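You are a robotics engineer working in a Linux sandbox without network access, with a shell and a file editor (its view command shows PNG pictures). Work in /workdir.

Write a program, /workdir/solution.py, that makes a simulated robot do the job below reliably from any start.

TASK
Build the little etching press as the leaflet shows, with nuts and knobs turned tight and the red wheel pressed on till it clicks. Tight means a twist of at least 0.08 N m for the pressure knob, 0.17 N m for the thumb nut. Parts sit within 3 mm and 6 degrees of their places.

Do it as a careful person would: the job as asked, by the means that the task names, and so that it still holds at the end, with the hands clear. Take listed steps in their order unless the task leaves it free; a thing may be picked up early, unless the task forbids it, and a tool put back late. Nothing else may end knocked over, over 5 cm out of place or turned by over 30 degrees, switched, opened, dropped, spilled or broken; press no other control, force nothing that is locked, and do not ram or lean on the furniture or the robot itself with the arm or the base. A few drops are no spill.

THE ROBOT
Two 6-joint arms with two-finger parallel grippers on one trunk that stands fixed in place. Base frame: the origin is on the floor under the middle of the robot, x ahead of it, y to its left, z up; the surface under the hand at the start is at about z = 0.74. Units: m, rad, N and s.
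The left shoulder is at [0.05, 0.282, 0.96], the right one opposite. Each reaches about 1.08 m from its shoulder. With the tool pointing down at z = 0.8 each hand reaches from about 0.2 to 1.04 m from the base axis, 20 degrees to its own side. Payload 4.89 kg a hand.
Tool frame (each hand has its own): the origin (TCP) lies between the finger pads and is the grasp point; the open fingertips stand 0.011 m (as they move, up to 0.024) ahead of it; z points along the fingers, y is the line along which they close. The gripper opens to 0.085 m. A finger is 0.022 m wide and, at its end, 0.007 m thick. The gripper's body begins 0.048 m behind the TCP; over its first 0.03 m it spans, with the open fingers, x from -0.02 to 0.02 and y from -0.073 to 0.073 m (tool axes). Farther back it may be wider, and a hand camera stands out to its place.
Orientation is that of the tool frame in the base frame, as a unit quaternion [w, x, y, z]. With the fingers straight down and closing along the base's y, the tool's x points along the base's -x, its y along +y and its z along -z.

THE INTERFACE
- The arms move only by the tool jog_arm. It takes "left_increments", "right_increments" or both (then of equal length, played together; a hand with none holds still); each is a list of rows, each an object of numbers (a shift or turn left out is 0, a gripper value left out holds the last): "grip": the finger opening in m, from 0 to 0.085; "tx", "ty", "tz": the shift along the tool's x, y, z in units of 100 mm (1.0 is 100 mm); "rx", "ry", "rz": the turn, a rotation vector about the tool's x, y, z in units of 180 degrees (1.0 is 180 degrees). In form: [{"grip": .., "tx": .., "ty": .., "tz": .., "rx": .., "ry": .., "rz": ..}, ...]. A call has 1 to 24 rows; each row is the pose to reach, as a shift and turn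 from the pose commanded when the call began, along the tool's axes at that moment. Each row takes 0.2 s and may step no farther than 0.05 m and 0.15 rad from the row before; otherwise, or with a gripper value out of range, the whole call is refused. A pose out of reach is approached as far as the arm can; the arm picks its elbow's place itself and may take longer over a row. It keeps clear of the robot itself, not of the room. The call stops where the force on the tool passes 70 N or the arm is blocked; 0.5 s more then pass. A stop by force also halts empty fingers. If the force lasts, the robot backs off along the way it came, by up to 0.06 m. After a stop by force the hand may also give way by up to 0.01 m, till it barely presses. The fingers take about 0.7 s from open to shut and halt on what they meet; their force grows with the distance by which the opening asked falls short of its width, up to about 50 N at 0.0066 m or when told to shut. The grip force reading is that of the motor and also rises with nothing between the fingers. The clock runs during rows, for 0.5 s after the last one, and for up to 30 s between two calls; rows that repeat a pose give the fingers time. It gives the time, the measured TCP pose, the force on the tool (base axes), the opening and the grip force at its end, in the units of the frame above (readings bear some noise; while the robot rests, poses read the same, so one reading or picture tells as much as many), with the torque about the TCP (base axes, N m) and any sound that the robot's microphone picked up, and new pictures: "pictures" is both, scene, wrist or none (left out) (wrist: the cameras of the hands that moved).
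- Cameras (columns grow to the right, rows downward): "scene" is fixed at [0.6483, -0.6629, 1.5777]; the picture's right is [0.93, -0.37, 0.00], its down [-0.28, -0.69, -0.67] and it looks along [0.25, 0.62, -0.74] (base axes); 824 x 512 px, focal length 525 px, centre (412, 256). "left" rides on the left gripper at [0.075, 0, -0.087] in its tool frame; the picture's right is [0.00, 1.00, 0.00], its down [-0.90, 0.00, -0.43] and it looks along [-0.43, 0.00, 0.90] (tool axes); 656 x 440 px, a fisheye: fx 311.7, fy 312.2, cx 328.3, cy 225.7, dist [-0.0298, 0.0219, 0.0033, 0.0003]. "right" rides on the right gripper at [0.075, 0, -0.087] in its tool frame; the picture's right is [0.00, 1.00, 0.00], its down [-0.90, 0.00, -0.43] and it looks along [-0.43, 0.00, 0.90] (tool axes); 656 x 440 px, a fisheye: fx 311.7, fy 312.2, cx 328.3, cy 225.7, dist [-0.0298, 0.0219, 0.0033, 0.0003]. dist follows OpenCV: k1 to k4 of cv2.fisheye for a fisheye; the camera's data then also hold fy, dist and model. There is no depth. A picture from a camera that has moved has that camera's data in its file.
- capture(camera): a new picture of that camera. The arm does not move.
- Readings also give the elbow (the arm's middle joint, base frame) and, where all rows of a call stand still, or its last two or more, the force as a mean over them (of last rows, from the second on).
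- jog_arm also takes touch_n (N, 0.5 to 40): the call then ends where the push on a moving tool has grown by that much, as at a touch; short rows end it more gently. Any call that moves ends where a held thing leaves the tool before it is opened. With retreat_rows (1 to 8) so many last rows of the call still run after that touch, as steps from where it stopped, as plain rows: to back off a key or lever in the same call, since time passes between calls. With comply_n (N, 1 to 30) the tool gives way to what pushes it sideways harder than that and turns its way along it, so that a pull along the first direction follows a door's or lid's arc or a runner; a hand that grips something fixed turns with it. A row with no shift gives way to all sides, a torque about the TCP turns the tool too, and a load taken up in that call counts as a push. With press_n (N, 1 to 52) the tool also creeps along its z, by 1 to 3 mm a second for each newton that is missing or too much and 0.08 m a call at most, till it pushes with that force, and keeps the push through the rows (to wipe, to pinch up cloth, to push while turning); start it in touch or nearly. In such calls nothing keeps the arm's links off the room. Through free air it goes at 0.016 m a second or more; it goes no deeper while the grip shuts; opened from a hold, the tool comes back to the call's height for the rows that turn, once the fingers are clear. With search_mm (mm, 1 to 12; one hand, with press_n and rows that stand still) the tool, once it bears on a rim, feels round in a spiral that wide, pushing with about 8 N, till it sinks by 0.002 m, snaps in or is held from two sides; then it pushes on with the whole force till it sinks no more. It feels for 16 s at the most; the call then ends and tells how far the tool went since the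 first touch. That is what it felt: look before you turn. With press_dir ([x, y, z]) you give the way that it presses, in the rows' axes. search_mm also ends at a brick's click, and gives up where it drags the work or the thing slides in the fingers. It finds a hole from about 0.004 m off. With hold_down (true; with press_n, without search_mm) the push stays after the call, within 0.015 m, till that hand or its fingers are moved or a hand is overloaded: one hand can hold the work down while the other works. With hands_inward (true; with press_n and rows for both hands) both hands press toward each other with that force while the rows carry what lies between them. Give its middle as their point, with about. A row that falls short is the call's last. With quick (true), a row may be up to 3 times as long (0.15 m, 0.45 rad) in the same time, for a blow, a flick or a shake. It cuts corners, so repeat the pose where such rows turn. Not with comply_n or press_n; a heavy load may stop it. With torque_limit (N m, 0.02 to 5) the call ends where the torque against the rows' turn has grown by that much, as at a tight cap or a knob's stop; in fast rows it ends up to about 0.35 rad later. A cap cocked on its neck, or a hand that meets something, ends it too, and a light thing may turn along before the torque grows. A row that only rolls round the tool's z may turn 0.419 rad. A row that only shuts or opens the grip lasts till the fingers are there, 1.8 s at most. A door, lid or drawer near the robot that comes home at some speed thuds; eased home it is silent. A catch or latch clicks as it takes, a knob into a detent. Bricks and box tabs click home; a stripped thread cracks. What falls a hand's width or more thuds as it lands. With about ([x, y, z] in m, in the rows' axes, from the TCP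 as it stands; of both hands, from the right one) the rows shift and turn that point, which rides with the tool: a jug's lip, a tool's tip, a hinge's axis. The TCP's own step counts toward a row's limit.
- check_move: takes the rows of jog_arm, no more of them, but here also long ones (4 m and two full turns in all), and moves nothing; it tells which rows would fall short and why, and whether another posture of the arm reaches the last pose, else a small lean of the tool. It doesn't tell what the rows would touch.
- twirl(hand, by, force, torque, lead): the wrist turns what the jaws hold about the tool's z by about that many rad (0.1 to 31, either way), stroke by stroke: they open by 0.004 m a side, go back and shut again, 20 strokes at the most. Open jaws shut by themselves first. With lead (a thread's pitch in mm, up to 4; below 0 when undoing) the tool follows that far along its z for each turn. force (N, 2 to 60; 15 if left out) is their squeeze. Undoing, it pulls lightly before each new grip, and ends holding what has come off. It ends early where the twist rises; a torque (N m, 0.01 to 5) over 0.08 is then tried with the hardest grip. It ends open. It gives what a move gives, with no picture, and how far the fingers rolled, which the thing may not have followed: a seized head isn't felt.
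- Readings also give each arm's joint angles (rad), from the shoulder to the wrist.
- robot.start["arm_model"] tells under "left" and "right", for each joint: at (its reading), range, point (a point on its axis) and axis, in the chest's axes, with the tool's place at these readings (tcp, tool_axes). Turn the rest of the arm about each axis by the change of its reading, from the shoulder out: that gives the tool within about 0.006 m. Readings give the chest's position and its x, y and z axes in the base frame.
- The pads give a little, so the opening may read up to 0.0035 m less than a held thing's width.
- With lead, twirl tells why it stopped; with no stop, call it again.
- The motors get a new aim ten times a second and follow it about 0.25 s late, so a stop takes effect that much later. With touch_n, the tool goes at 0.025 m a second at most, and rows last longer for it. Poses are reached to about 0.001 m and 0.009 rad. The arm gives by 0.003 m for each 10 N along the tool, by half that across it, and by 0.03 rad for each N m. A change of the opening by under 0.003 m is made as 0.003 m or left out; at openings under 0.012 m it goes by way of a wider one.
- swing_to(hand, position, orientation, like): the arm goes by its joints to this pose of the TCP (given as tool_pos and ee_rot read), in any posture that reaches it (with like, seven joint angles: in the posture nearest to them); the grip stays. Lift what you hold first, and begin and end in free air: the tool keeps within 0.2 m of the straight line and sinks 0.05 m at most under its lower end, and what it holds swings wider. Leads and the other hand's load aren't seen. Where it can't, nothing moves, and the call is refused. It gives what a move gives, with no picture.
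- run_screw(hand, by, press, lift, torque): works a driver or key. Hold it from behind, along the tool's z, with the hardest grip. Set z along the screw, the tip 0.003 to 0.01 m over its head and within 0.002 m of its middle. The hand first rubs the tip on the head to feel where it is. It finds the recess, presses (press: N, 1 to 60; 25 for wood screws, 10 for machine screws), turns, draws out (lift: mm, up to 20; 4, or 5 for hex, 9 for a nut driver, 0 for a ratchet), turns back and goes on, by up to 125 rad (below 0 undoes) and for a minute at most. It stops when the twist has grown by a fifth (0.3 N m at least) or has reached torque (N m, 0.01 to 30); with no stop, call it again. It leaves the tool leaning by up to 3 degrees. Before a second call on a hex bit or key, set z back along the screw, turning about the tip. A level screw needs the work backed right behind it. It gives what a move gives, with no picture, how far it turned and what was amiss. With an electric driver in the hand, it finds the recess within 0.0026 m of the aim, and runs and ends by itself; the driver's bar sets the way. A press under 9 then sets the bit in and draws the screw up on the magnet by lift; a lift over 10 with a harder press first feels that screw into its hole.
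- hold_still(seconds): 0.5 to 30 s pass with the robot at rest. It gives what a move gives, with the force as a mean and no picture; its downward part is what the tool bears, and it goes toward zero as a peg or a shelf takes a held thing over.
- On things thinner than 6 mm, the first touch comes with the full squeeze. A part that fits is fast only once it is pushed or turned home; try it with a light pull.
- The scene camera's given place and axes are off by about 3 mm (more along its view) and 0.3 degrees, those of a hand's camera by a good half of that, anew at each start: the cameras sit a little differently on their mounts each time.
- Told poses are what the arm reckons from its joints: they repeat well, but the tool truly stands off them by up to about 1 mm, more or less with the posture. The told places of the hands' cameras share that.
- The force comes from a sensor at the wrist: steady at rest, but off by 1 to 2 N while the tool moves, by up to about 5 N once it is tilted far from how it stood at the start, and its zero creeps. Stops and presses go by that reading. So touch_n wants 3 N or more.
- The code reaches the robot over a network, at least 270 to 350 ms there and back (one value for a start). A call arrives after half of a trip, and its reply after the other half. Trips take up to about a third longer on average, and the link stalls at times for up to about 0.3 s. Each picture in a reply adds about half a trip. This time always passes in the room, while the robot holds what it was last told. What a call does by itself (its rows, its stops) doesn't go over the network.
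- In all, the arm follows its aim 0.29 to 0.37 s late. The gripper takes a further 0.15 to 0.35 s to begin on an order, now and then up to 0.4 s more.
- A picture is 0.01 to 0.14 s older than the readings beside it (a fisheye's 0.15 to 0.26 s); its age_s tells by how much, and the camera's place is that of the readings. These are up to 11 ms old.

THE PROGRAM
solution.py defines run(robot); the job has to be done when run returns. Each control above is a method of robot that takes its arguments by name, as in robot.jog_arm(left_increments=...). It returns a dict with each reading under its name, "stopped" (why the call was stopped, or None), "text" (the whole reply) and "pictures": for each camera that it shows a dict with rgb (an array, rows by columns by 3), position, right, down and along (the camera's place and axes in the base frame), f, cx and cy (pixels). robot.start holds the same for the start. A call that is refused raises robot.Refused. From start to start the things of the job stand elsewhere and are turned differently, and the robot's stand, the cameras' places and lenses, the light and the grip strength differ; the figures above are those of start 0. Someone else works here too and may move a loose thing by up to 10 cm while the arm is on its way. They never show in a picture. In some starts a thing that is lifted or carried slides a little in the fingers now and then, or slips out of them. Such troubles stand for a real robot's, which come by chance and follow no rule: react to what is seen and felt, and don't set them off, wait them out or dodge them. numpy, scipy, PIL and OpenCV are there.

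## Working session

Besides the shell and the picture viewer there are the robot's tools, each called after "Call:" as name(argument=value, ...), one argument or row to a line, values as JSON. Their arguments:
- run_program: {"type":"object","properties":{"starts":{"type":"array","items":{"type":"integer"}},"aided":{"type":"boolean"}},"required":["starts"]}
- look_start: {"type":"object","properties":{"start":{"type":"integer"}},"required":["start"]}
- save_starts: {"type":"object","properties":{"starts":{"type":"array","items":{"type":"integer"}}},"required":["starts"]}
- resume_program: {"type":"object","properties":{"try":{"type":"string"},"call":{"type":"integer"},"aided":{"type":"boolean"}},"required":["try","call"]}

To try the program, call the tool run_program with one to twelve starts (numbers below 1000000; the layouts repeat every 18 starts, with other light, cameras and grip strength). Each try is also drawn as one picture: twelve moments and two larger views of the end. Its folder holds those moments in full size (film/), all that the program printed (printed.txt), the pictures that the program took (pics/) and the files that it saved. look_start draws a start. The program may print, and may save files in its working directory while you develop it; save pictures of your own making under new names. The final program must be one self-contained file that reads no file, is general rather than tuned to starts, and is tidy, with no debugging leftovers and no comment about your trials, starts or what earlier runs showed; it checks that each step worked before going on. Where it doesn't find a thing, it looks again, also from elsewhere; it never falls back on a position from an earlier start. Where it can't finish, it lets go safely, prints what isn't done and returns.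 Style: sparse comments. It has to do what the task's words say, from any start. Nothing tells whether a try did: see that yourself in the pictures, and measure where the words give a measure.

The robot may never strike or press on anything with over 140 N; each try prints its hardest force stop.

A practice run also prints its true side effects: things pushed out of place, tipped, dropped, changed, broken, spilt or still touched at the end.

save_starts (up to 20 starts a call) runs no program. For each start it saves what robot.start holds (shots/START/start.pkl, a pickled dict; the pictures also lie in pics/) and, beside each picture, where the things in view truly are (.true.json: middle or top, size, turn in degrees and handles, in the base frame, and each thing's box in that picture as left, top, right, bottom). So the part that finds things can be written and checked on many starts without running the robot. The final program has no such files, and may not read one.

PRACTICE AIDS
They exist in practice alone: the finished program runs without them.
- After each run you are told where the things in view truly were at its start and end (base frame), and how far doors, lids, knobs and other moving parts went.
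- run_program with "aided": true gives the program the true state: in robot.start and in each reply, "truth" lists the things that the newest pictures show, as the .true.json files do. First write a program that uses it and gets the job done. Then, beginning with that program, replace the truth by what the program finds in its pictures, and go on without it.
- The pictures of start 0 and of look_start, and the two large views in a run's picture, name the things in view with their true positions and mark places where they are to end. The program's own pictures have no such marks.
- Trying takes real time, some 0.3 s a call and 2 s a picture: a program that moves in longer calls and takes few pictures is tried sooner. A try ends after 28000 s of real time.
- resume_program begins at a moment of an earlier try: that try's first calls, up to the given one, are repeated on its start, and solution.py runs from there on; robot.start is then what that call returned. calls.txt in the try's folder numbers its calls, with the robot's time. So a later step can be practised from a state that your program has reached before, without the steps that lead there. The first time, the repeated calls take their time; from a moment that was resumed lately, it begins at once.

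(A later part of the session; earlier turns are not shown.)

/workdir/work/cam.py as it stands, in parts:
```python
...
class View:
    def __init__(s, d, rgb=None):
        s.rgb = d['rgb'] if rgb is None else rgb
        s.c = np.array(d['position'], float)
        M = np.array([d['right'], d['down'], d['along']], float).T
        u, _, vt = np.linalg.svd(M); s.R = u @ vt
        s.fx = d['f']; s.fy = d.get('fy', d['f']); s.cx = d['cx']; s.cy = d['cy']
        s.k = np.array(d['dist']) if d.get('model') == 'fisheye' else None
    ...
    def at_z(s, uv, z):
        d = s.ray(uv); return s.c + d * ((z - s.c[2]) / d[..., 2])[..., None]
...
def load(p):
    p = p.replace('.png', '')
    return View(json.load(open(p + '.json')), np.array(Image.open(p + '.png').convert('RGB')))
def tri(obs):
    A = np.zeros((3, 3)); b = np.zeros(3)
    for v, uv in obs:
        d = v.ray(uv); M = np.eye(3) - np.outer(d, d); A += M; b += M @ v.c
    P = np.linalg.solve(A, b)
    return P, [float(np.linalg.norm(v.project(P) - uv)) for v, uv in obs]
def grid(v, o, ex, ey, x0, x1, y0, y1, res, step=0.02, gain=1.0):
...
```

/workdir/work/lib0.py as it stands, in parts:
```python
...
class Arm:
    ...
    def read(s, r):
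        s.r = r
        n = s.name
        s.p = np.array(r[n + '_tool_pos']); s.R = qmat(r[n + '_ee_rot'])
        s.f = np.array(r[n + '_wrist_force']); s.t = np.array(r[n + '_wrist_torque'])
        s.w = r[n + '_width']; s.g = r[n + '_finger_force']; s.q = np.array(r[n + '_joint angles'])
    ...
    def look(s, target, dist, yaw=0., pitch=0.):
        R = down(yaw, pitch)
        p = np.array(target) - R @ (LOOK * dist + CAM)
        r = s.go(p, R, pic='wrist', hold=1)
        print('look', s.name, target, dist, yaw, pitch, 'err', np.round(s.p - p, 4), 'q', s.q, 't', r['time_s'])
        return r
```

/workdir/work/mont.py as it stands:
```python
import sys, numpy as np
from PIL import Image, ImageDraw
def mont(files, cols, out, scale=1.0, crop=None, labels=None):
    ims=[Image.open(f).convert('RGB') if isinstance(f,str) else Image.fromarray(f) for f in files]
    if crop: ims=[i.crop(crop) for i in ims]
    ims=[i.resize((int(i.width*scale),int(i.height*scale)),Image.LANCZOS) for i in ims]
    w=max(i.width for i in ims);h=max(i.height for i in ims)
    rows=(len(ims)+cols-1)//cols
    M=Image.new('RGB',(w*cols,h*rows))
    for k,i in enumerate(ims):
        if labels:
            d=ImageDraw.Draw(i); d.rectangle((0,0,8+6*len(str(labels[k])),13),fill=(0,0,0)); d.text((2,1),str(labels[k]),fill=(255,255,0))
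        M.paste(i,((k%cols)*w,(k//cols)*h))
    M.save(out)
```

View /workdir/work/m.png

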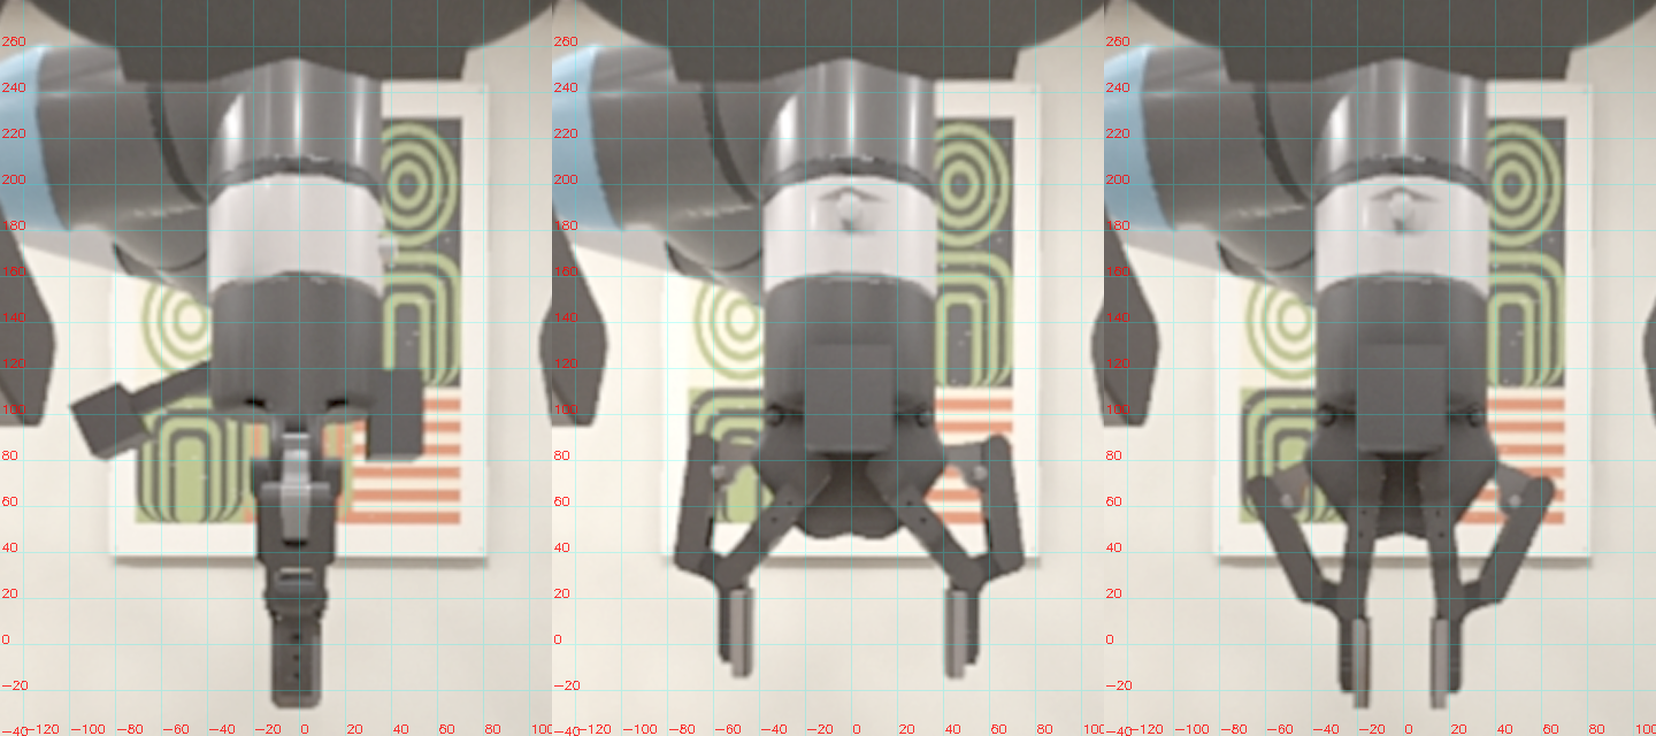

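```bash
cd /workdir
python3 - <<'E'
import sys,glob,os; sys.path.insert(0,'/workdir/work')
from cam import *
np.set_printoptions(precision=1,suppress=True)
p='runs/004_start0/pics/'
V={k:load(p+f'0{k}_left') for k in (53,57,61,65,69,73,77,81)}
order=[53,57,61,65,69,73,77,81]
def P(k,X,Y):
    i=order.index(k); return V[k],((X-(i%3)*570)/1.25+100,(Y-(i//3)*425)/1.25)
def T(n,*o):
    a,r=tri([P(*x) for x in o]); print(n,a*1000,np.array(r))
T('stud nl base',(53,219,155),(57,791,42))
T('stud nr base',(53,350,155),(57,921,42),(61,1363,171))
T('stud fr base',(53,333,215),(57,908,141),(61,1485,212))
T('stud fl base',(53,236,215),(57,804,141),(61,1444,297))
T('tip nr',(57,961,249),(53,360,406),(61,1306,316))
T('tip fr',(57,923,323),(53,337,394),(61,1526,373))
T('plate nr top',(53,443,147),(57,1014,37),(61,1373,85))
T('plate nl top',(53,127,147),(57,697,37))
T('plate fr top',(61,1535,145),(77,1403,1184))
T('stand r lug',(61,1384,139),(57,1018,113),(53,433,243))
T('frame top corner',(69,989,629),(65,503,745),(73,1421,765-0))
T('frame hole',(69,958,644),(73,1438,727))
for n,k,X,Y in [('h1',69,748,645),('h2',69,958,644),('c',69,720,629),('c',69,989,629),('c',69,722,661),('c',69,986,661),('s',69,826,625),('s',69,880,625),('s',69,834,632),('s',69,873,632)]:
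    v,uv=P(k,X,Y); print(n,v.at_z(uv,0.868)*1000)
from mont import mont
a=grid(V[65],[0.943,0.395,0.749],[0,-1,0],[0,0,1],-0.06,0.06,-0.005,0.125,0.00025,0.01,1.5)
b=grid(V[77],[0.845,0.06+0.083,0.749],[1,0,0],[0,0,1],-0.07,0.07,-0.005,0.125,0.00025,0.01,1.5)
c=grid(V[53],[0.80,0.06,0.749],[0,-1,0],[0,0,1],-0.1,0.1,-0.005,0.16,0.0003,0.01,1.5)
mont([a,b,c],3,'work/m.png',0.9)
E
```

```text
stud nl base [797.8  21.4 760.4] [0.9 1. ]
stud nr base [798.9 101.2 758.8] [0.9 0.4 1.1]
stud fr base [888.3 101.3 759. ] [0.9 0.2 1.2]
stud fl base [888.6  21.5 759.1] [0.6 0.1 0.6]
tip nr [799.4 100.3 905.1] [0.7 1.  1. ]
tip fr [889.5 100.  902.7] [1.6 1.4 1.4]
plate nr top [787.6 159.6 756.1] [0.8 0.8 0.8]
plate nl top [787.9 -37.4 756.5] [0.2 0.2]
plate fr top [790.6 207.3 766.2] [147.5 884. ]
stand r lug [804.7 147.3 815.7] [5.2 2.5 2.8]
frame top corner [939.9 441.1 874.6] [ 4.6 13.6 22.9]
frame hole [949.1 434.8 865.4] [0.4 0.4]
h1 [948.1 355.9 868. ]
h2 [947.9 434.1 868. ]
c [941.3 345.6 868. ]
c [941.4 445.6 868. ]
c [954.4 344.5 868. ]
c [954.5 446.2 868. ]
s [941.1 385.5 868. ]
s [941.1 404.7 868. ]
s [943.8 388.3 868. ]
s [943.8 402.3 868. ]
```

View /workdir/work/m.png

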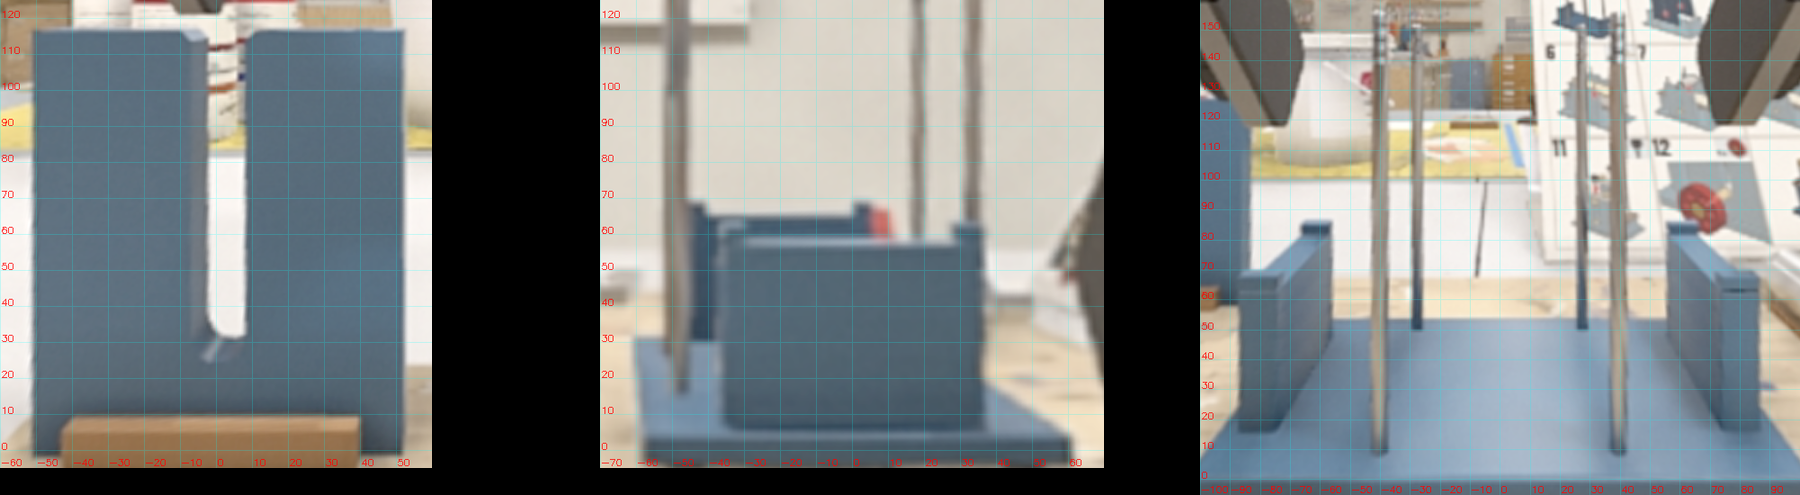

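```bash
cd /workdir; mkdir -p src; cat > src/a_geom.py <<'E'
"""Builds the little etching press with two arms, guided by the hand cameras."""
import itertools

import cv2
import numpy as np
from scipy.spatial.transform import Rotation

MM = 0.001
X, Y, Z = np.eye(3)


# ---------------------------------------------------------------- geometry

def unit(v):
    v = np.asarray(v, float)
    return v / (np.linalg.norm(v, axis=-1, keepdims=True) + 1e-12)


def spin(vector):
    return cv2.Rodrigues(np.asarray(vector, float))[0]


def turn(axis, degrees):
    return spin(unit(axis) * np.radians(degrees))


def rotvec(R):
    return Rotation.from_matrix(R).as_rotvec()


def pose(p=(0, 0, 0), R=np.eye(3)):
    T = np.eye(4)
    T[:3, :3], T[:3, 3] = R, p
    return T


def inverse(T):
    return pose(-T[:3, :3].T @ T[:3, 3], T[:3, :3].T)


def apply(T, points):
    return np.asarray(points) @ T[:3, :3].T + T[:3, 3]


def shifted(T, by):
    return pose(T[:3, 3] + by, T[:3, :3])


def turned(T, R, about=None):
    about = T[:3, 3] if about is None else about
    return pose(about + R @ (T[:3, 3] - about), R @ T[:3, :3])


def angle(a, b):
    return np.degrees(np.arccos(np.clip(unit(a) @ unit(b), -1, 1)))


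def align(a, b):
    """The smallest rotation that takes direction a to b."""
    axis = np.cross(a, b)
    return turn(axis if np.linalg.norm(axis) > 1e-9 else np.cross(a, [0.6, 0.48, 0.64]), angle(a, b))


def gap(A, B):
    return np.linalg.norm(A[:3, 3] - B[:3, 3]), np.linalg.norm(rotvec(A[:3, :3].T @ B[:3, :3]))


def between(A, B, share):
    R = A[:3, :3] @ spin(rotvec(A[:3, :3].T @ B[:3, :3]) * share)
    return pose(A[:3, 3] + (B[:3, 3] - A[:3, 3]) * share, R)


def span(limits):
    return (-limits, limits) if np.isscalar(limits) else limits


def box(x, y, z, look):
    """A box between limits in mm; one number stands for plus and minus."""
    ends = np.array([span(x), span(y), span(z)], float) * MM
    return False, np.eye(3), ends.mean(1), (ends[:, 1] - ends[:, 0]) / 2, look


def rod(axis, limits, radius, look, at=(0, 0, 0)):
    """A cylinder along an axis, in mm."""
    low, high = span(limits)
    centre = (np.array(at, float) + axis * (low + high) / 2) * MM
    return True, align(Z, axis), centre, np.array([radius, radius, (high - low) / 2]) * MM, look


class Shape:
    """A set of boxes and cylinders."""

    def __init__(self, solids):
        self.solids = list(solids)
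        self.round, self.R, self.c, self.half, self.look = (np.array(a) for a in zip(*self.solids))

    def at(self, T):
        return Shape(zip(self.round, T[:3, :3] @ self.R, apply(T, self.c), self.half, self.look))

    def __add__(self, other):
        return Shape(self.solids + other.solids)

    def near(self, point, reach):
        keep = np.linalg.norm(self.c - point, axis=1) - np.linalg.norm(self.half, axis=1) < reach
        keep[0] = True
        return Shape(itertools.compress(self.solids, keep))

    def distance(self, points):
        """Signed distance of each point to the nearest solid."""
        q = (points[None] - self.c[:, None]) @ self.R
        d = np.abs(q) - self.half[:, None]
        d[self.round, :, 0] = np.hypot(q[self.round, :, 0], q[self.round, :, 1]) - self.half[self.round, :1]
        d[self.round, :, 1] = -1
        return (np.linalg.norm(np.maximum(d, 0), axis=2) + np.minimum(d.max(2), 0)).min(0)

    def cast(self, eye, rays):
        """Distance, solid and surface normal where each ray first hits."""
        o, d, h = (eye - self.c)[:, None] @ self.R, rays[None] @ self.R + 1e-12, self.half[:, None]
        middle, spread = -o / d, h / np.abs(d)
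        r = self.round
        a = d[r, :, 0] ** 2 + d[r, :, 1] ** 2
        b = (o[r, :, 0] * d[r, :, 0] + o[r, :, 1] * d[r, :, 1]) / a
        square = b * b - (o[r, :, 0] ** 2 + o[r, :, 1] ** 2 - h[r, :, 0] ** 2) / a
        middle[r, :, :2] = -b[..., None]
        spread[r, :, :2] = (np.sign(square) * np.sqrt(np.abs(square)))[..., None]
        enter = middle - spread
        t = enter.max(2)
        t[(t > (middle + spread).min(2)) | (t < 0)] = 9.0
        solid, ray = t.argmin(0), np.arange(len(rays))
        t, face, local = t[solid, ray], enter[solid, ray].argmax(1), d[solid, ray]
        normal = -np.eye(3)[face] * np.sign(local)
        wall = r[solid] & (face < 2)
        normal[wall] = unit((o[solid, 0] + local * t[:, None])[wall] * [1, 1, 0])
        return t, solid, (self.R[solid] @ normal[..., None])[..., 0]

    def edges(self, eye, step):
        """Points and tangents along all edges and outlines, hidden ones included."""
        points, tangents = [], []
        for is_round, R, c, h, _ in self.solids:
            h, lines = h + 0.02 * MM, []
            if is_round:
                a = np.linspace(0, 2 * np.pi, max(12, int(2 * np.pi * h[0] / step)), endpoint=False)
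                ring = np.stack([np.cos(a), np.sin(a), 0 * a], 1)
                e = (eye - c) @ R
                for end in (-1, 1) if h[2] > 0.5 * MM else (np.sign(e[2]),):
                    points.append((ring * h[0] + Z * h[2] * end) @ R.T + c)
                    tangents.append(ring[:, [1, 0, 2]] * [-1, 1, 0] @ R.T)
                if np.hypot(*e[:2]) > h[0]:
                    for a in np.arctan2(e[1], e[0]) + np.arccos(h[0] / np.hypot(*e[:2])) * np.array([-1, 1]):
                        lines.append((np.array([np.cos(a), np.sin(a), 0]) * h[0], 2))
            else:
                lines = [(np.roll([0, a, b], k) * h, k) for k in range(3) for a in (-1, 1) for b in (-1, 1)]
            for start, k in lines:
                count = int(2 * h[k] / step + 0.3)
                if count:
                    along = ((np.arange(count) + 0.5) / count * 2 - 1) * h[k]
                    points.append(R @ start + c + along[:, None] * R[:, k])
                    tangents.append(np.tile(R[:, k], (count, 1)))
        return np.vstack(points), np.vstack(tangents)

    def skin(self, step):
        """Points all over the surface."""
        points = []
        for is_round, R, c, h, _ in self.solids:
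            axes = [np.linspace(-1, 1, int(np.ceil(2 * s / step)) + 1) for s in h]
            p = np.stack(np.meshgrid(*axes), -1).reshape(-1, 3)
            p = p[np.abs(p).max(1) > 0.999]
            if is_round:
                p[:, :2] = unit(p[:, :2]) * np.abs(p[:, :2]).max(1, keepdims=True)
            points.append(p * h @ R.T + c)
        return np.vstack(points)
E
python3 - <<'E'
import sys,glob,os; sys.path.insert(0,'/workdir/work')
from cam import *; from mont import mont
fs=['/workdir/shots/1/pics/000_left.png','/workdir/shots/4/pics/000_right.png','/workdir/runs/005_start0/pics/013_right.png','/workdir/runs/005_start0/pics/018_right.png']
ims=[(255*(np.array(Image.open(f).convert('RGB'))/255.)**0.55).astype(np.uint8) for f in fs]
mont(ims,2,'/workdir/work/m.png',1.7,crop=(90,210,570,440))
E
```

```text
(no output)
```

View /workdir/work/m.png

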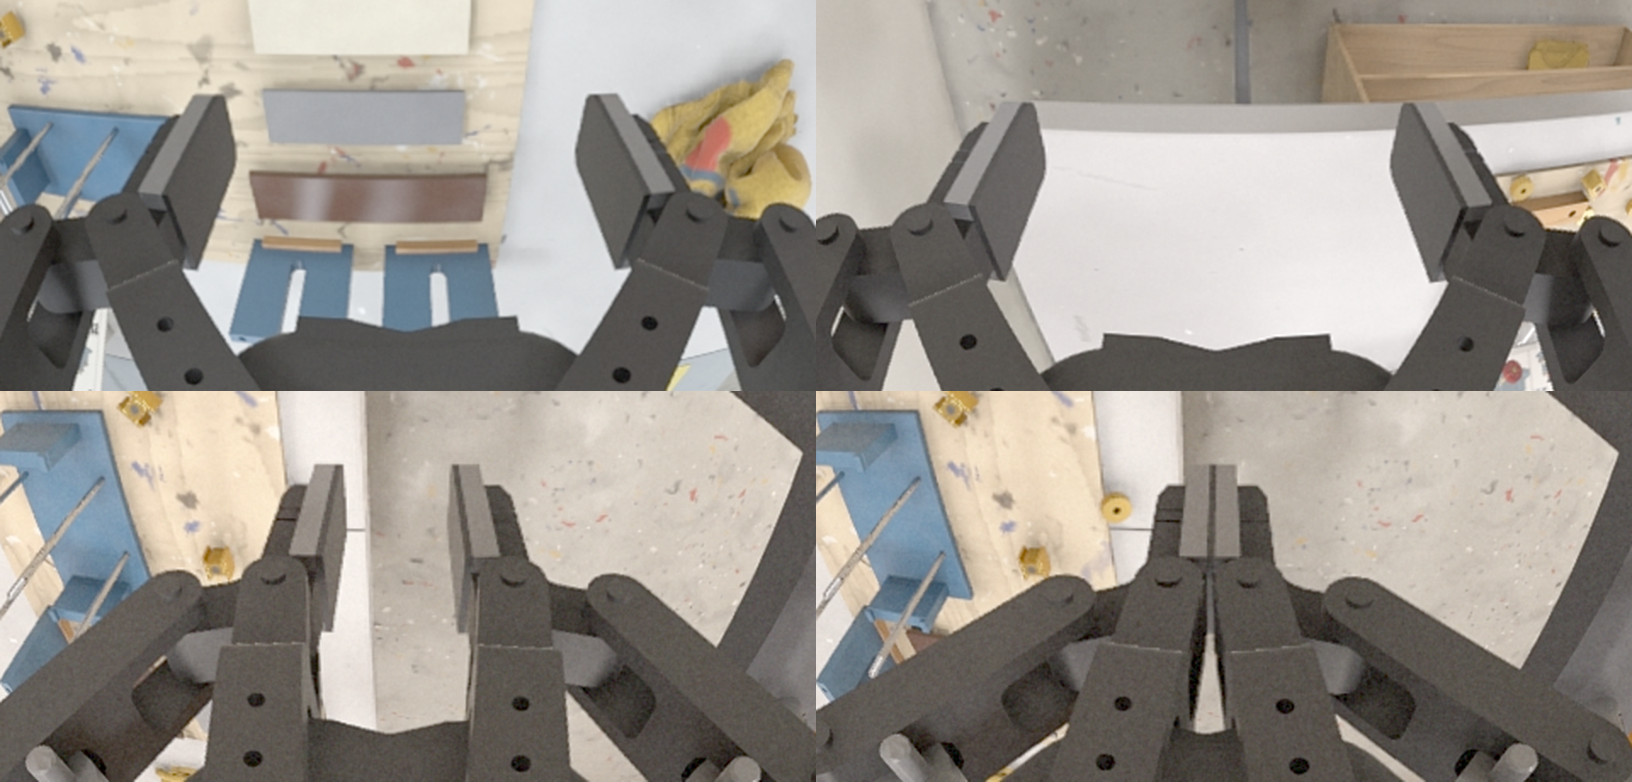

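```bash
cd /workdir; cat > src/b_view.py <<'E'


# ---------------------------------------------------------------- cameras

class View:
    """A picture with its camera's pose and lens."""

    def __init__(self, picture):
        u, _, vt = np.linalg.svd(np.array([picture["right"], picture["down"], picture["along"]], float).T)
        self.T = pose(picture["position"], u @ vt)
        self.focal = np.array([picture["f"], picture.get("fy", picture["f"])], float)
        self.centre = np.array([picture["cx"], picture["cy"]], float)
        self.lens = np.array(picture["dist"], float) if picture.get("model") == "fisheye" else None
        self.rgb = picture["rgb"].astype(np.float32)
        self.soft = cv2.GaussianBlur(self.rgb, (0, 0), 0.7)
        self.hand = None

    def moved(self, T):
        other = object.__new__(View)
        other.__dict__.update(self.__dict__)
        other.T = T @ self.T
        other.hand = self.hand and self.hand.at(T)
        return other

    @property
    def eye(self):
        return self.T[:3, 3]

    def bend(self, theta):
        t, k = theta * theta, self.lens
        return 1 + t * (k[0] + t * (k[1] + t * (k[2] + t * k[3])))

    def project(self, points):
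        q = (points - self.eye) @ self.T[:3, :3]
        if self.lens is None:
            return q[..., :2] / np.maximum(q[..., 2:], 1e-6) * self.focal + self.centre
        r = np.hypot(q[..., :1], q[..., 1:2]) + 1e-12
        theta = np.arctan2(r, q[..., 2:])
        return q[..., :2] / r * theta * self.bend(theta) * self.focal + self.centre

    def inside(self, uv, margin=4):
        rows, columns = self.rgb.shape[:2]
        ok = (uv > margin).all(-1) & (uv < [columns - 1 - margin, rows - 1 - margin]).all(-1)
        return ok if self.lens is None else ok & (np.linalg.norm((uv - self.centre) / self.focal, axis=-1) < 1.0)

    def colours(self, uv):
        flat = uv.reshape(-1, 2).astype(np.float32)
        padded = np.resize(flat, (len(flat) // 512 + 1, 512, 2))
        found = cv2.remap(self.soft, padded, None, cv2.INTER_LINEAR, borderMode=cv2.BORDER_REPLICATE)
        return found.reshape(-1, 3)[:len(flat)].reshape(uv.shape[:-1] + (3,))

    def outline(self, shape, others=None, step=2.5 * MM):
        """The shape's edges that show in this picture, as points and tangents."""
        points, tangents = shape.edges(self.eye, step)
        keep = self.inside(self.project(points)) & (np.abs((unit(points - self.eye) * tangents).sum(1)) < 0.97)
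        points, tangents = points[keep], tangents[keep]
        if not len(points):
            return points, tangents
        depth = np.linalg.norm(points - self.eye, axis=1)
        aside = unit(np.cross(points - self.eye, tangents)) * 0.25 * MM
        (t0, _, _), (t1, s1, n1), (t2, s2, n2) = (
            shape.cast(self.eye, unit(points + aside * k - self.eye)) for k in (0, 1, -1))
        keep = (t0 > depth - 0.4 * MM) & (np.minimum(t1, t2) < 8)
        keep &= (np.abs(t1 - t2) > 4 * MM) | ((n1 * n2).sum(1) < 0.7) | (shape.look[s1] != shape.look[s2])
        points, tangents, depth, aside = points[keep], tangents[keep], depth[keep], aside[keep]
        for cover, wide in ((others, 0), (self.hand, 6), (self.hand, -6)):
            if cover and len(points):
                keep = cover.cast(self.eye, unit(points + aside * wide - self.eye))[0] > depth - 1.5 * MM
                points, tangents, depth, aside = points[keep], tangents[keep], depth[keep], aside[keep]
        return points, tangents

    def across(self, points, tangents, reach):
        """Edge strength every half pixel across each edge, and the pixels that a shift of its point makes."""
        uv = self.project(points)
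        along = unit(self.project(points + tangents * 1e-5) - uv)
        normal = along[:, ::-1] * [1, -1]
        line = uv[:, None] + normal[:, None] * np.arange(-reach - 1, reach + 1.1, 0.5)[:, None]
        left, mid, right = (self.colours(line + along[:, None] * k) for k in (-1.5, 0, 1.5))
        mean = (left + mid + right) / 3
        change = np.linalg.norm(mean[:, 3:-1] - mean[:, 1:-3], axis=2)
        sideways = np.linalg.norm(right - left, axis=2)[:, 2:-2] / 3
        slope = np.stack([((self.project(points + axis * 1e-5) - uv) * normal).sum(1) for axis in np.eye(3)], 1)
        return change, sideways, slope / 1e-5


def edge_peaks(change, sideways, count=3):
    """Place in pixels and weight of the clearest edges on each profile."""
    before, mid, after = change[:, :-2], change[:, 1:-1], change[:, 2:]
    clear = np.maximum(mid - 1.5 * sideways[:, 1:-1] - 1, 0) * ((mid > before) & (mid >= after))
    place = np.arange(mid.shape[1]) - (mid.shape[1] - 1) / 2
    place = (place + (before - after) / (2 * np.minimum(before + after - 2 * mid, -1e-6))) / 2
    best = np.argsort(-clear, axis=1)[:, :count]
    clear = np.take_along_axis(clear, best, 1)
    return np.clip(np.take_along_axis(place, best, 1), -99, 99), clear / (clear + 6)


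def twist(shift=(), about=(), mm=1.0, degrees=1.0):
    """Rows of the ways a thing may be off: along and about the given axes, each by its usual amount."""
    rows = [np.r_[a * MM * mm, 0, 0, 0] for a in shift] + [np.r_[0, 0, 0, a * np.radians(degrees)] for a in about]
    return np.array(rows)


def nudge(T, motion):
    return pose(T[:3, 3] + motion[:3], spin(motion[3:]) @ T[:3, :3])


def measure(views, shape, T, others, reach, step):
    """For all edge points: profiles, and pixels per unit of motion of the shape."""
    placed, found = shape.at(T), []
    for view in views:
        points, tangents = view.outline(placed, others, step)
        if len(points):
            change, sideways, slope = view.across(points, tangents, reach)
            found.append((change, sideways, np.hstack([slope, np.cross(points - T[:3, 3], slope)])))
    return [np.vstack(a) for a in zip(*found)]


def fit(views, shape, T, freedom, others=None, reaches=(8, 3), step=2.5 * MM):
    """Moves the shape within its freedom till its edges lie on the pictures'. Gives the pose and their support."""
    total, support = np.zeros(len(freedom)), 0.0
    draws = np.random.default_rng(0).normal(size=(1500, len(freedom)))
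    for reach in reaches:
        found = measure(views, shape, T, others, reach, step)
        if not found or len(found[0]) < 12:
            return T, 0.0
        change, sideways, J = found[0], found[1], found[2] @ freedom.T
        place, weight = edge_peaks(change, sideways)
        x = np.zeros(len(freedom))
        if reach > 4:
            grid = np.arange(-reach - 1, reach + 1.1, 0.5)
            field = (weight[..., None] * np.exp(-(grid - place[..., None]) ** 2 / 3)).max(1)
            scale = np.minimum(1, 0.4 * reach / (np.sqrt((J ** 2).mean(0)) + 1e-9))
            for shrink in (1, 0.35):
                tries = np.vstack([x, x + draws * scale * shrink])
                index = np.clip(np.rint((tries @ J.T + reach + 1) * 2).astype(int), 0, len(grid) - 1)
                x = tries[(field[np.arange(len(J)), index].sum(1) - ((tries + total) ** 2).sum(1)).argmax()]
        for sigma in (1.6, 1.3, 1.0, 0.8, 0.7, 0.7, 0.6, 0.6):
            share = weight * np.exp(-(place - (J @ x)[:, None]) ** 2 / (2 * sigma ** 2))
            trust = share / (share.sum(1, keepdims=True) + 0.15) * weight / 2
            x = np.linalg.solve((J.T * trust.sum(1)) @ J + np.eye(len(x)), J.T @ (trust * place).sum(1) - total)
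        support = float((weight * np.exp(-(place - (J @ x)[:, None]) ** 2 / 2)).max(1).mean())
        total += x
        T = nudge(T, x @ freedom)
    return T, support
E
cat > work/dev.py <<'E'
import sys, json, glob, os, pickle, time
sys.path.insert(0,'/workdir/work')
from PIL import Image
from mont import mont
def _src(skip=()):
    return ''.join(open(f).read() for f in sorted(glob.glob('/workdir/src/[a-y]_*.py')))
open('/workdir/work/_all.py','w').write(_src())
from _all import *
import _all
np.set_printoptions(precision=2,suppress=True,linewidth=170)
def pic(p):
    p=p.replace('.png','')
    d=json.load(open(p+'.json')); d['rgb']=np.array(Image.open(p+'.png').convert('RGB')); return d
def lv(p): return View(pic(p))
def qpose(p,q): return pose(p,Rotation.from_quat(np.roll(q,-1)).as_matrix())
def overlay(view, shapes, zoom=3, pad=12, others=None, gamma=0.8, step=1.5e-3, size=None, centre=None):
    pts=[view.project(view.outline(s,others,step)[0]) for s in shapes]
    allp=np.vstack(pts)
    if not len(allp): allp=np.array([[0,0],[655,439.]])
    lo=np.maximum(allp.min(0)-pad,0).astype(int); hi=np.minimum(allp.max(0)+pad,view.rgb.shape[1::-1]).astype(int)
    if size: zoom=min(size[0]/(hi-lo)[0],size[1]/(hi-lo)[1])
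    im=(255*(view.rgb[lo[1]:hi[1],lo[0]:hi[0]]/255)**gamma).astype(np.uint8)
    im=cv2.resize(im,None,fx=zoom,fy=zoom,interpolation=cv2.INTER_CUBIC)
    for k,p in enumerate(pts):
        for u in (p-lo+0.5)*zoom-0.5: cv2.circle(im,(int(u[0]*16),int(u[1]*16)),14,[(0,255,0),(255,0,255),(0,255,255),(255,0,0)][k%4],-1,cv2.LINE_AA,4)
    return im
E
cat > work/t_cal.py <<'E'
from dev import *
def tip(w): return 11+np.sqrt(57.5**2-(37-(85.4-w)/2)**2)-44
def pads(w,P):
    t=tip(w)+P[0]; s=[]
    for k in (-1,1):
        s.append(box(11+P[1],sorted((k*(w/2+P[2]),k*(w/2+7.5+P[3]))),(t-37.5+P[4],t),'pad'))
    return Shape(s)
ims=[];out=[]
for i in range(18):
    s=pickle.load(open(f'/workdir/shots/{i}/start.pkl','rb'))
    for h in ('left','right'):
        H=qpose(s[h+'_tool_pos'],s[h+'_ee_rot'])
        v=View(s['pictures'][h]).moved(inverse(H))
        w=s[h+'_width']*1000
        sh=pads(w,np.zeros(5))
        T,sup=fit([v],sh,pose(),twist((X,Y,Z),mm=3),reaches=(12,6,3),step=1e-3)
        out.append(np.r_[T[:3,3]*1000,sup,w,v.eye*1000,np.degrees(rotvec(v.T[:3,:3]))])
        if i<2: ims.append(overlay(v,[sh.at(T)],zoom=2.3))
out=np.array(out); print(out[:8]); print(out.mean(0),out.std(0))
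mont(ims,2,'/workdir/work/m.png')
E
cd work; time python3 t_cal.py
```

```text
[[  0.32  -0.03   3.4    0.37  85.3   75.2    1.   -87.3  -19.88 -19.93  88.33]
 [  0.03  -2.36   1.43   0.39  85.3   74.9   -0.25 -87.1  -19.9  -19.9   88.29]
 [  2.05  -0.09   2.22   0.4   85.3   76.1   -0.1  -87.5  -19.96 -19.95  88.41]
 [ -1.12  -1.15   0.74   0.35  85.3   74.9   -0.3  -87.   -19.96 -19.93  88.42]
 [ -0.    -0.54  -0.86   0.38  85.3   74.6    0.2  -87.3  -19.91 -19.93  88.46]
 [ -1.67  -3.02   0.9    0.34  85.3   75.3    0.2  -86.9  -19.99 -19.95  88.49]
 [  0.79   0.52  -1.26   0.38  85.3   75.9   -0.1  -87.4  -19.91 -20.05  88.4 ]
 [ -1.44  -0.14  -0.13   0.37  85.3   75.1   -0.13 -87.   -19.92 -20.06  88.35]]
[  0.5   -0.19  -0.11   0.37  85.22  75.06  -0.02 -87.27 -19.98 -19.97  88.37] [1.24 1.17 1.98 0.03 0.09 0.58 0.52 0.21 0.08 0.06 0.06]
real	0m4.298s
user	0m6.218s
sys	0m0.406s
```

View /workdir/work/m.png

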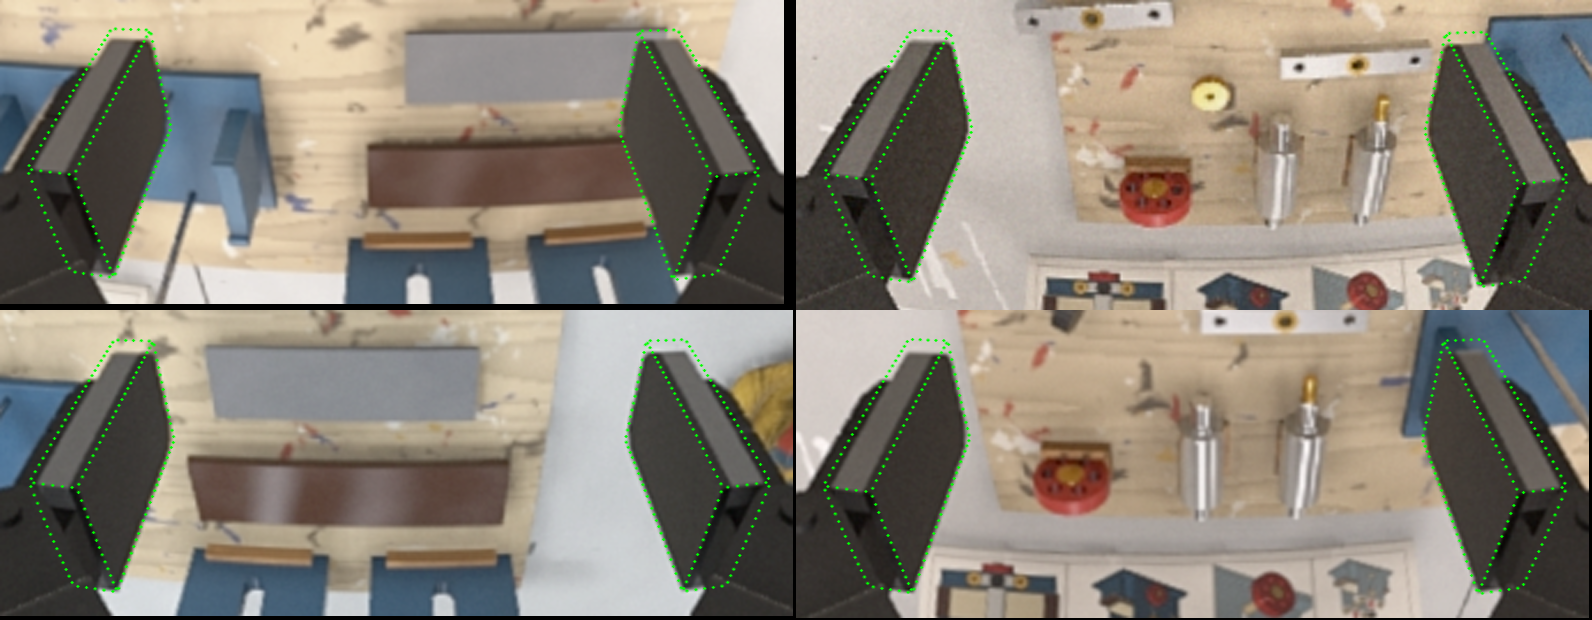

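```bash
cd /workdir; python3 - <<'E'
s=open('src/b_view.py').read()
a=s.index('    def outline(self, shape'); b=s.index('    def across(')
s=s[:a]+s[b:]
s=s.replace("points, tangents = view.outline(placed, others, step)","points, tangents = placed.outline(view, others, step)")
open('src/b_view.py','w').write(s)
g=open('src/a_geom.py').read()
g=g.replace('''    def skin(self, step):''','''    def outline(self, view, others, step):
        """The edges that show in a picture, as points and tangents."""
        eye = view.eye
        points, tangents = self.edges(eye, step)
        keep = view.inside(view.project(points)) & (np.abs((unit(points - eye) * tangents).sum(1)) < 0.97)
        points, tangents = points[keep], tangents[keep]
        if not len(points):
            return points, tangents
        depth = np.linalg.norm(points - eye, axis=1)
        aside = unit(np.cross(points - eye, tangents)) * 0.25 * MM
        (t0, _, _), (t1, s1, n1), (t2, s2, n2) = (self.cast(eye, unit(points + aside * k - eye)) for k in (0, 1, -1))
        keep = (t0 > depth - 0.4 * MM) & (np.minimum(t1, t2) < 8)
        keep &= (np.abs(t1 - t2) > 4 * MM) | ((n1 * n2).sum(1) < 0.7) | (self.look[s1] != self.look[s2])
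        for cover, wide in ((others, 0), (view.hand, 5), (view.hand, -5)):
            if cover and keep.any():
                keep[keep] = cover.cast(eye, unit(points + aside * wide - eye)[keep])[0] > depth[keep] - 1.5 * MM
        return points[keep], tangents[keep]

    def skin(self, step):''')
g+='''

class Wire:
    """Straight edges that are always in sight."""

    def __init__(self, ends):
        self.ends = np.asarray(ends, float)

    def at(self, T):
        return Wire(apply(T, self.ends))

    def outline(self, view, others, step):
        lines = [np.linspace(a, b, int(np.linalg.norm(b - a) / step) + 2) for a, b in self.ends]
        return np.vstack(lines), np.vstack([np.tile(unit(p[-1] - p[0]), (len(p), 1)) for p in lines])
'''
open('src/a_geom.py','w').write(g)
d=open('work/dev.py').read()
d=d.replace("view.outline(s,others,step)","s.outline(view,others,step)")
d+='''
def ray(v,uv):
    uv=np.asarray(uv,float); q=(uv-v.centre)/v.focal
    r=np.linalg.norm(q,axis=-1,keepdims=True)+1e-12; t=r.copy()
    if v.lens is None: t=np.arctan(r)
    else:
        for _ in range(8): t=r/v.bend(t)
    return np.concatenate([q/r*np.sin(t),np.cos(t)],-1)@v.T[:3,:3].T
def on_plane(v,uv,k,val):
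    d=ray(v,uv); return v.eye+d*((val-v.eye[k])/d[...,k])[...,None]
'''
open('work/dev.py','w').write(d)
E
cat > work/t_cal.py <<'E'
from dev import *
views=[]
for i in range(18):
    s=pickle.load(open(f'/workdir/shots/{i}/start.pkl','rb'))
    for h in ('left','right'):
        H=qpose(s[h+'_tool_pos'],s[h+'_ee_rot'])
        views.append(View(s['pictures'][h]).moved(inverse(H)))
ref=views[2].moved(pose(-np.array([1.5,-0.1,1.5])*MM))
def px(x,y): return np.array([x/1.7+90,y/1.7+210])
def P(x,y,xx): return on_plane(ref,px(x,y),0,xx*MM)/MM
seg=[((-11,42.6,-21),(-11,42.6,6),1),((-7,42.6,11),(7,42.6,11),2),((10,44.3,10),(10,48.3,10),2),((11,50,7),(11,50,2),1),((11,44.5,-26.5),(11,49,-26.5),2),
 (P(465,317,11),P(512,317,11),2),(P(415,329,11),P(452,320,11),2),(P(633,276,19.5),P(584,348,19.5),1),(P(527,334,25),P(566,347,25),2),(P(730,228,13.5),P(752,228,13.5),2)]
ends=np.array([[a,b] for a,b,_ in seg],float); ax=[k for _,_,k in seg]
print(ends.reshape(-1,6))
def wire(e): return Wire(np.vstack([e,e*[1,-1,1]])*MM)
free=np.vstack([twist((X,Y,Z),mm=1.5),twist((),(X,Y,Z),degrees=0.17)])
Ts=[pose()]*len(views)
for it in range(6):
    res=[fit([v],wire(ends),T if it else pose(),free*[[1]]*1,reaches=(12,6,3),step=0.5e-3) if it==0 else fit([v],wire(ends),pose(Ts[k][:3,3]),free,reaches=(3,3),step=0.5e-3) for k,(v,T) in enumerate(zip(views,Ts))]
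    Ts=[r[0] for r in res]
    m=np.array([np.r_[T[:3,3]*1000,np.degrees(rotvec(T[:3,:3]))] for T in Ts])
    print('it',it,m.mean(0),m.std(0),np.mean([r[1] for r in res]),np.min([r[1] for r in res]))
    for j in range(len(ends)):
        A=[];b=[];per=[]
        for v,T in zip(views,Ts):
            pv=[]
            for sgn in (1,-1):
                e=ends[j]*[1,sgn,1]*MM; u=np.linspace(0,1,9); pts=apply(T,e[0]+(e[1]-e[0])*u[:,None]); tg=np.tile(unit(e[1]-e[0]),(9,1))
                c,sd,sl=v.across(pts,tg,6 if it==0 else 2); pl,w=edge_peaks(c,sd,1)
                d=pl[:,0]/(sl[:,ax[j]]*MM*(sgn if ax[j]==1 else 1)); ok=w[:,0]>0.4
                A+=list(np.stack([1-u,u],1)[ok]); b+=list(d[ok]); pv.append(np.median(d))
            per.append(pv)
        A=np.array(A);b=np.array(b); w=np.ones(len(b)); x=np.ones(2)*np.median(b)
        for _ in range(10):
            w=1/(1+((b-A@x)/0.2)**2); x=np.linalg.solve((A.T*w)@A,(A.T*w)@b)
        ends[j,:,ax[j]]+=x
        if it==5: print(j,x,len(b),'mad',np.median(np.abs(b-A@x)).round(3),np.median(per,axis=0))
    if it<5:
        mu=m.mean(0)[:3]*[1,0,1]
print(np.round(ends.reshape(-1,6),2).tolist())
ims=[overlay(views[k],[wire(ends).at(Ts[k])],zoom=2.3) for k in (0,5,9,20)]
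mont(ims,2,'/workdir/work/m.png')
E
cd work; time python3 t_cal.py
```

```text
[[-11.    42.6  -21.   -11.    42.6    6.  ]
 [ -7.    42.6   11.     7.    42.6   11.  ]
 [ 10.    44.3   10.    10.    48.3   10.  ]
 [ 11.    50.     7.    11.    50.     2.  ]
 [ 11.    44.5  -26.5   11.    49.   -26.5 ]
 [ 11.     8.2  -47.91  11.    14.72 -48.39]
 [ 11.     1.31 -49.75  11.     6.38 -48.35]
 [ 19.5   29.97 -49.46  19.5   20.63 -59.4 ]
 [ 25.    12.78 -59.74  25.    16.66 -61.93]
 [ 13.5   54.23 -38.74  13.5   58.61 -39.7 ]]
it 0 [ 0.31 -0.2  -0.05  0.06 -0.08  0.02] [1.42 1.18 1.72 0.11 0.15 0.15] 0.5768648894473315 0.3867715754655993
it 1 [ 0.35 -0.18  0.06  0.08 -0.08  0.05] [1.43 1.17 1.76 0.11 0.12 0.15] 0.8074350250026561 0.3668882625743904
it 2 [ 0.39 -0.17  0.09  0.08 -0.04  0.03] [1.38 1.17 1.72 0.11 0.12 0.12] 0.8151579496223262 0.3780645185606986
it 3 [ 0.4  -0.17  0.1   0.08 -0.02  0.03] [1.38 1.17 1.72 0.11 0.12 0.12] 0.8149683361354094 0.37495113698523774
it 4 [ 0.4  -0.17  0.11  0.08 -0.01  0.03] [1.38 1.17 1.72 0.11 0.12 0.12] 0.8148729153277023 0.37610873730829675
it 5 [ 0.4  -0.17  0.11  0.08 -0.    0.03] [1.38 1.17 1.72 0.11 0.12 0.12] 0.8147317736722604 0.3762791278366551
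0 [ 0. -0.] 638 mad 0.036 [ 0. -0.]
1 [-0. -0.] 611 mad 0.11 [ 0.06 -0.05]
2 [-0. -0.] 585 mad 0.099 [ 0.04 -0.03]
3 [-0.  0.] 579 mad 0.055 [0.   0.01]
4 [ 0. -0.] 550 mad 0.059 [-0.   -0.01]
5 [ 0. -0.] 636 mad 0.041 [-0.02 -0.01]
6 [0. 0.] 637 mad 0.04 [-0.    0.03]
7 [0. 0.] 631 mad 0.031 [ 0.03 -0.01]
8 [0.   0.01] 494 mad 0.141 [-0.02  0.11]
9 [ 0. -0.] 537 mad 0.083 [0.   0.01]
[[-11.0, 42.7, -21.0, -11.0, 42.72, 6.0], [-7.0, 42.6, 10.78, 7.0, 42.6, 10.78], [10.0, 44.3, 8.86, 10.0, 48.3, 8.99], [11.0, 49.02, 7.0, 11.0, 49.14, 2.0], [11.0, 44.5, -26.5, 11.0, 49.0, -26.58], [11.0, 8.2, -49.1, 11.0, 14.72, -49.11], [11.0, 1.31, -50.84, 11.0, 6.38, -49.46], [19.5, 29.4, -49.46, 19.5, 20.89, -59.4], [25.0, 12.78, -59.64, 25.0, 16.66, -62.13], [13.5, 54.23, -36.15, 13.5, 58.61, -37.85]]
real	0m9.613s
user	0m9.060s
sys	0m0.904s
```

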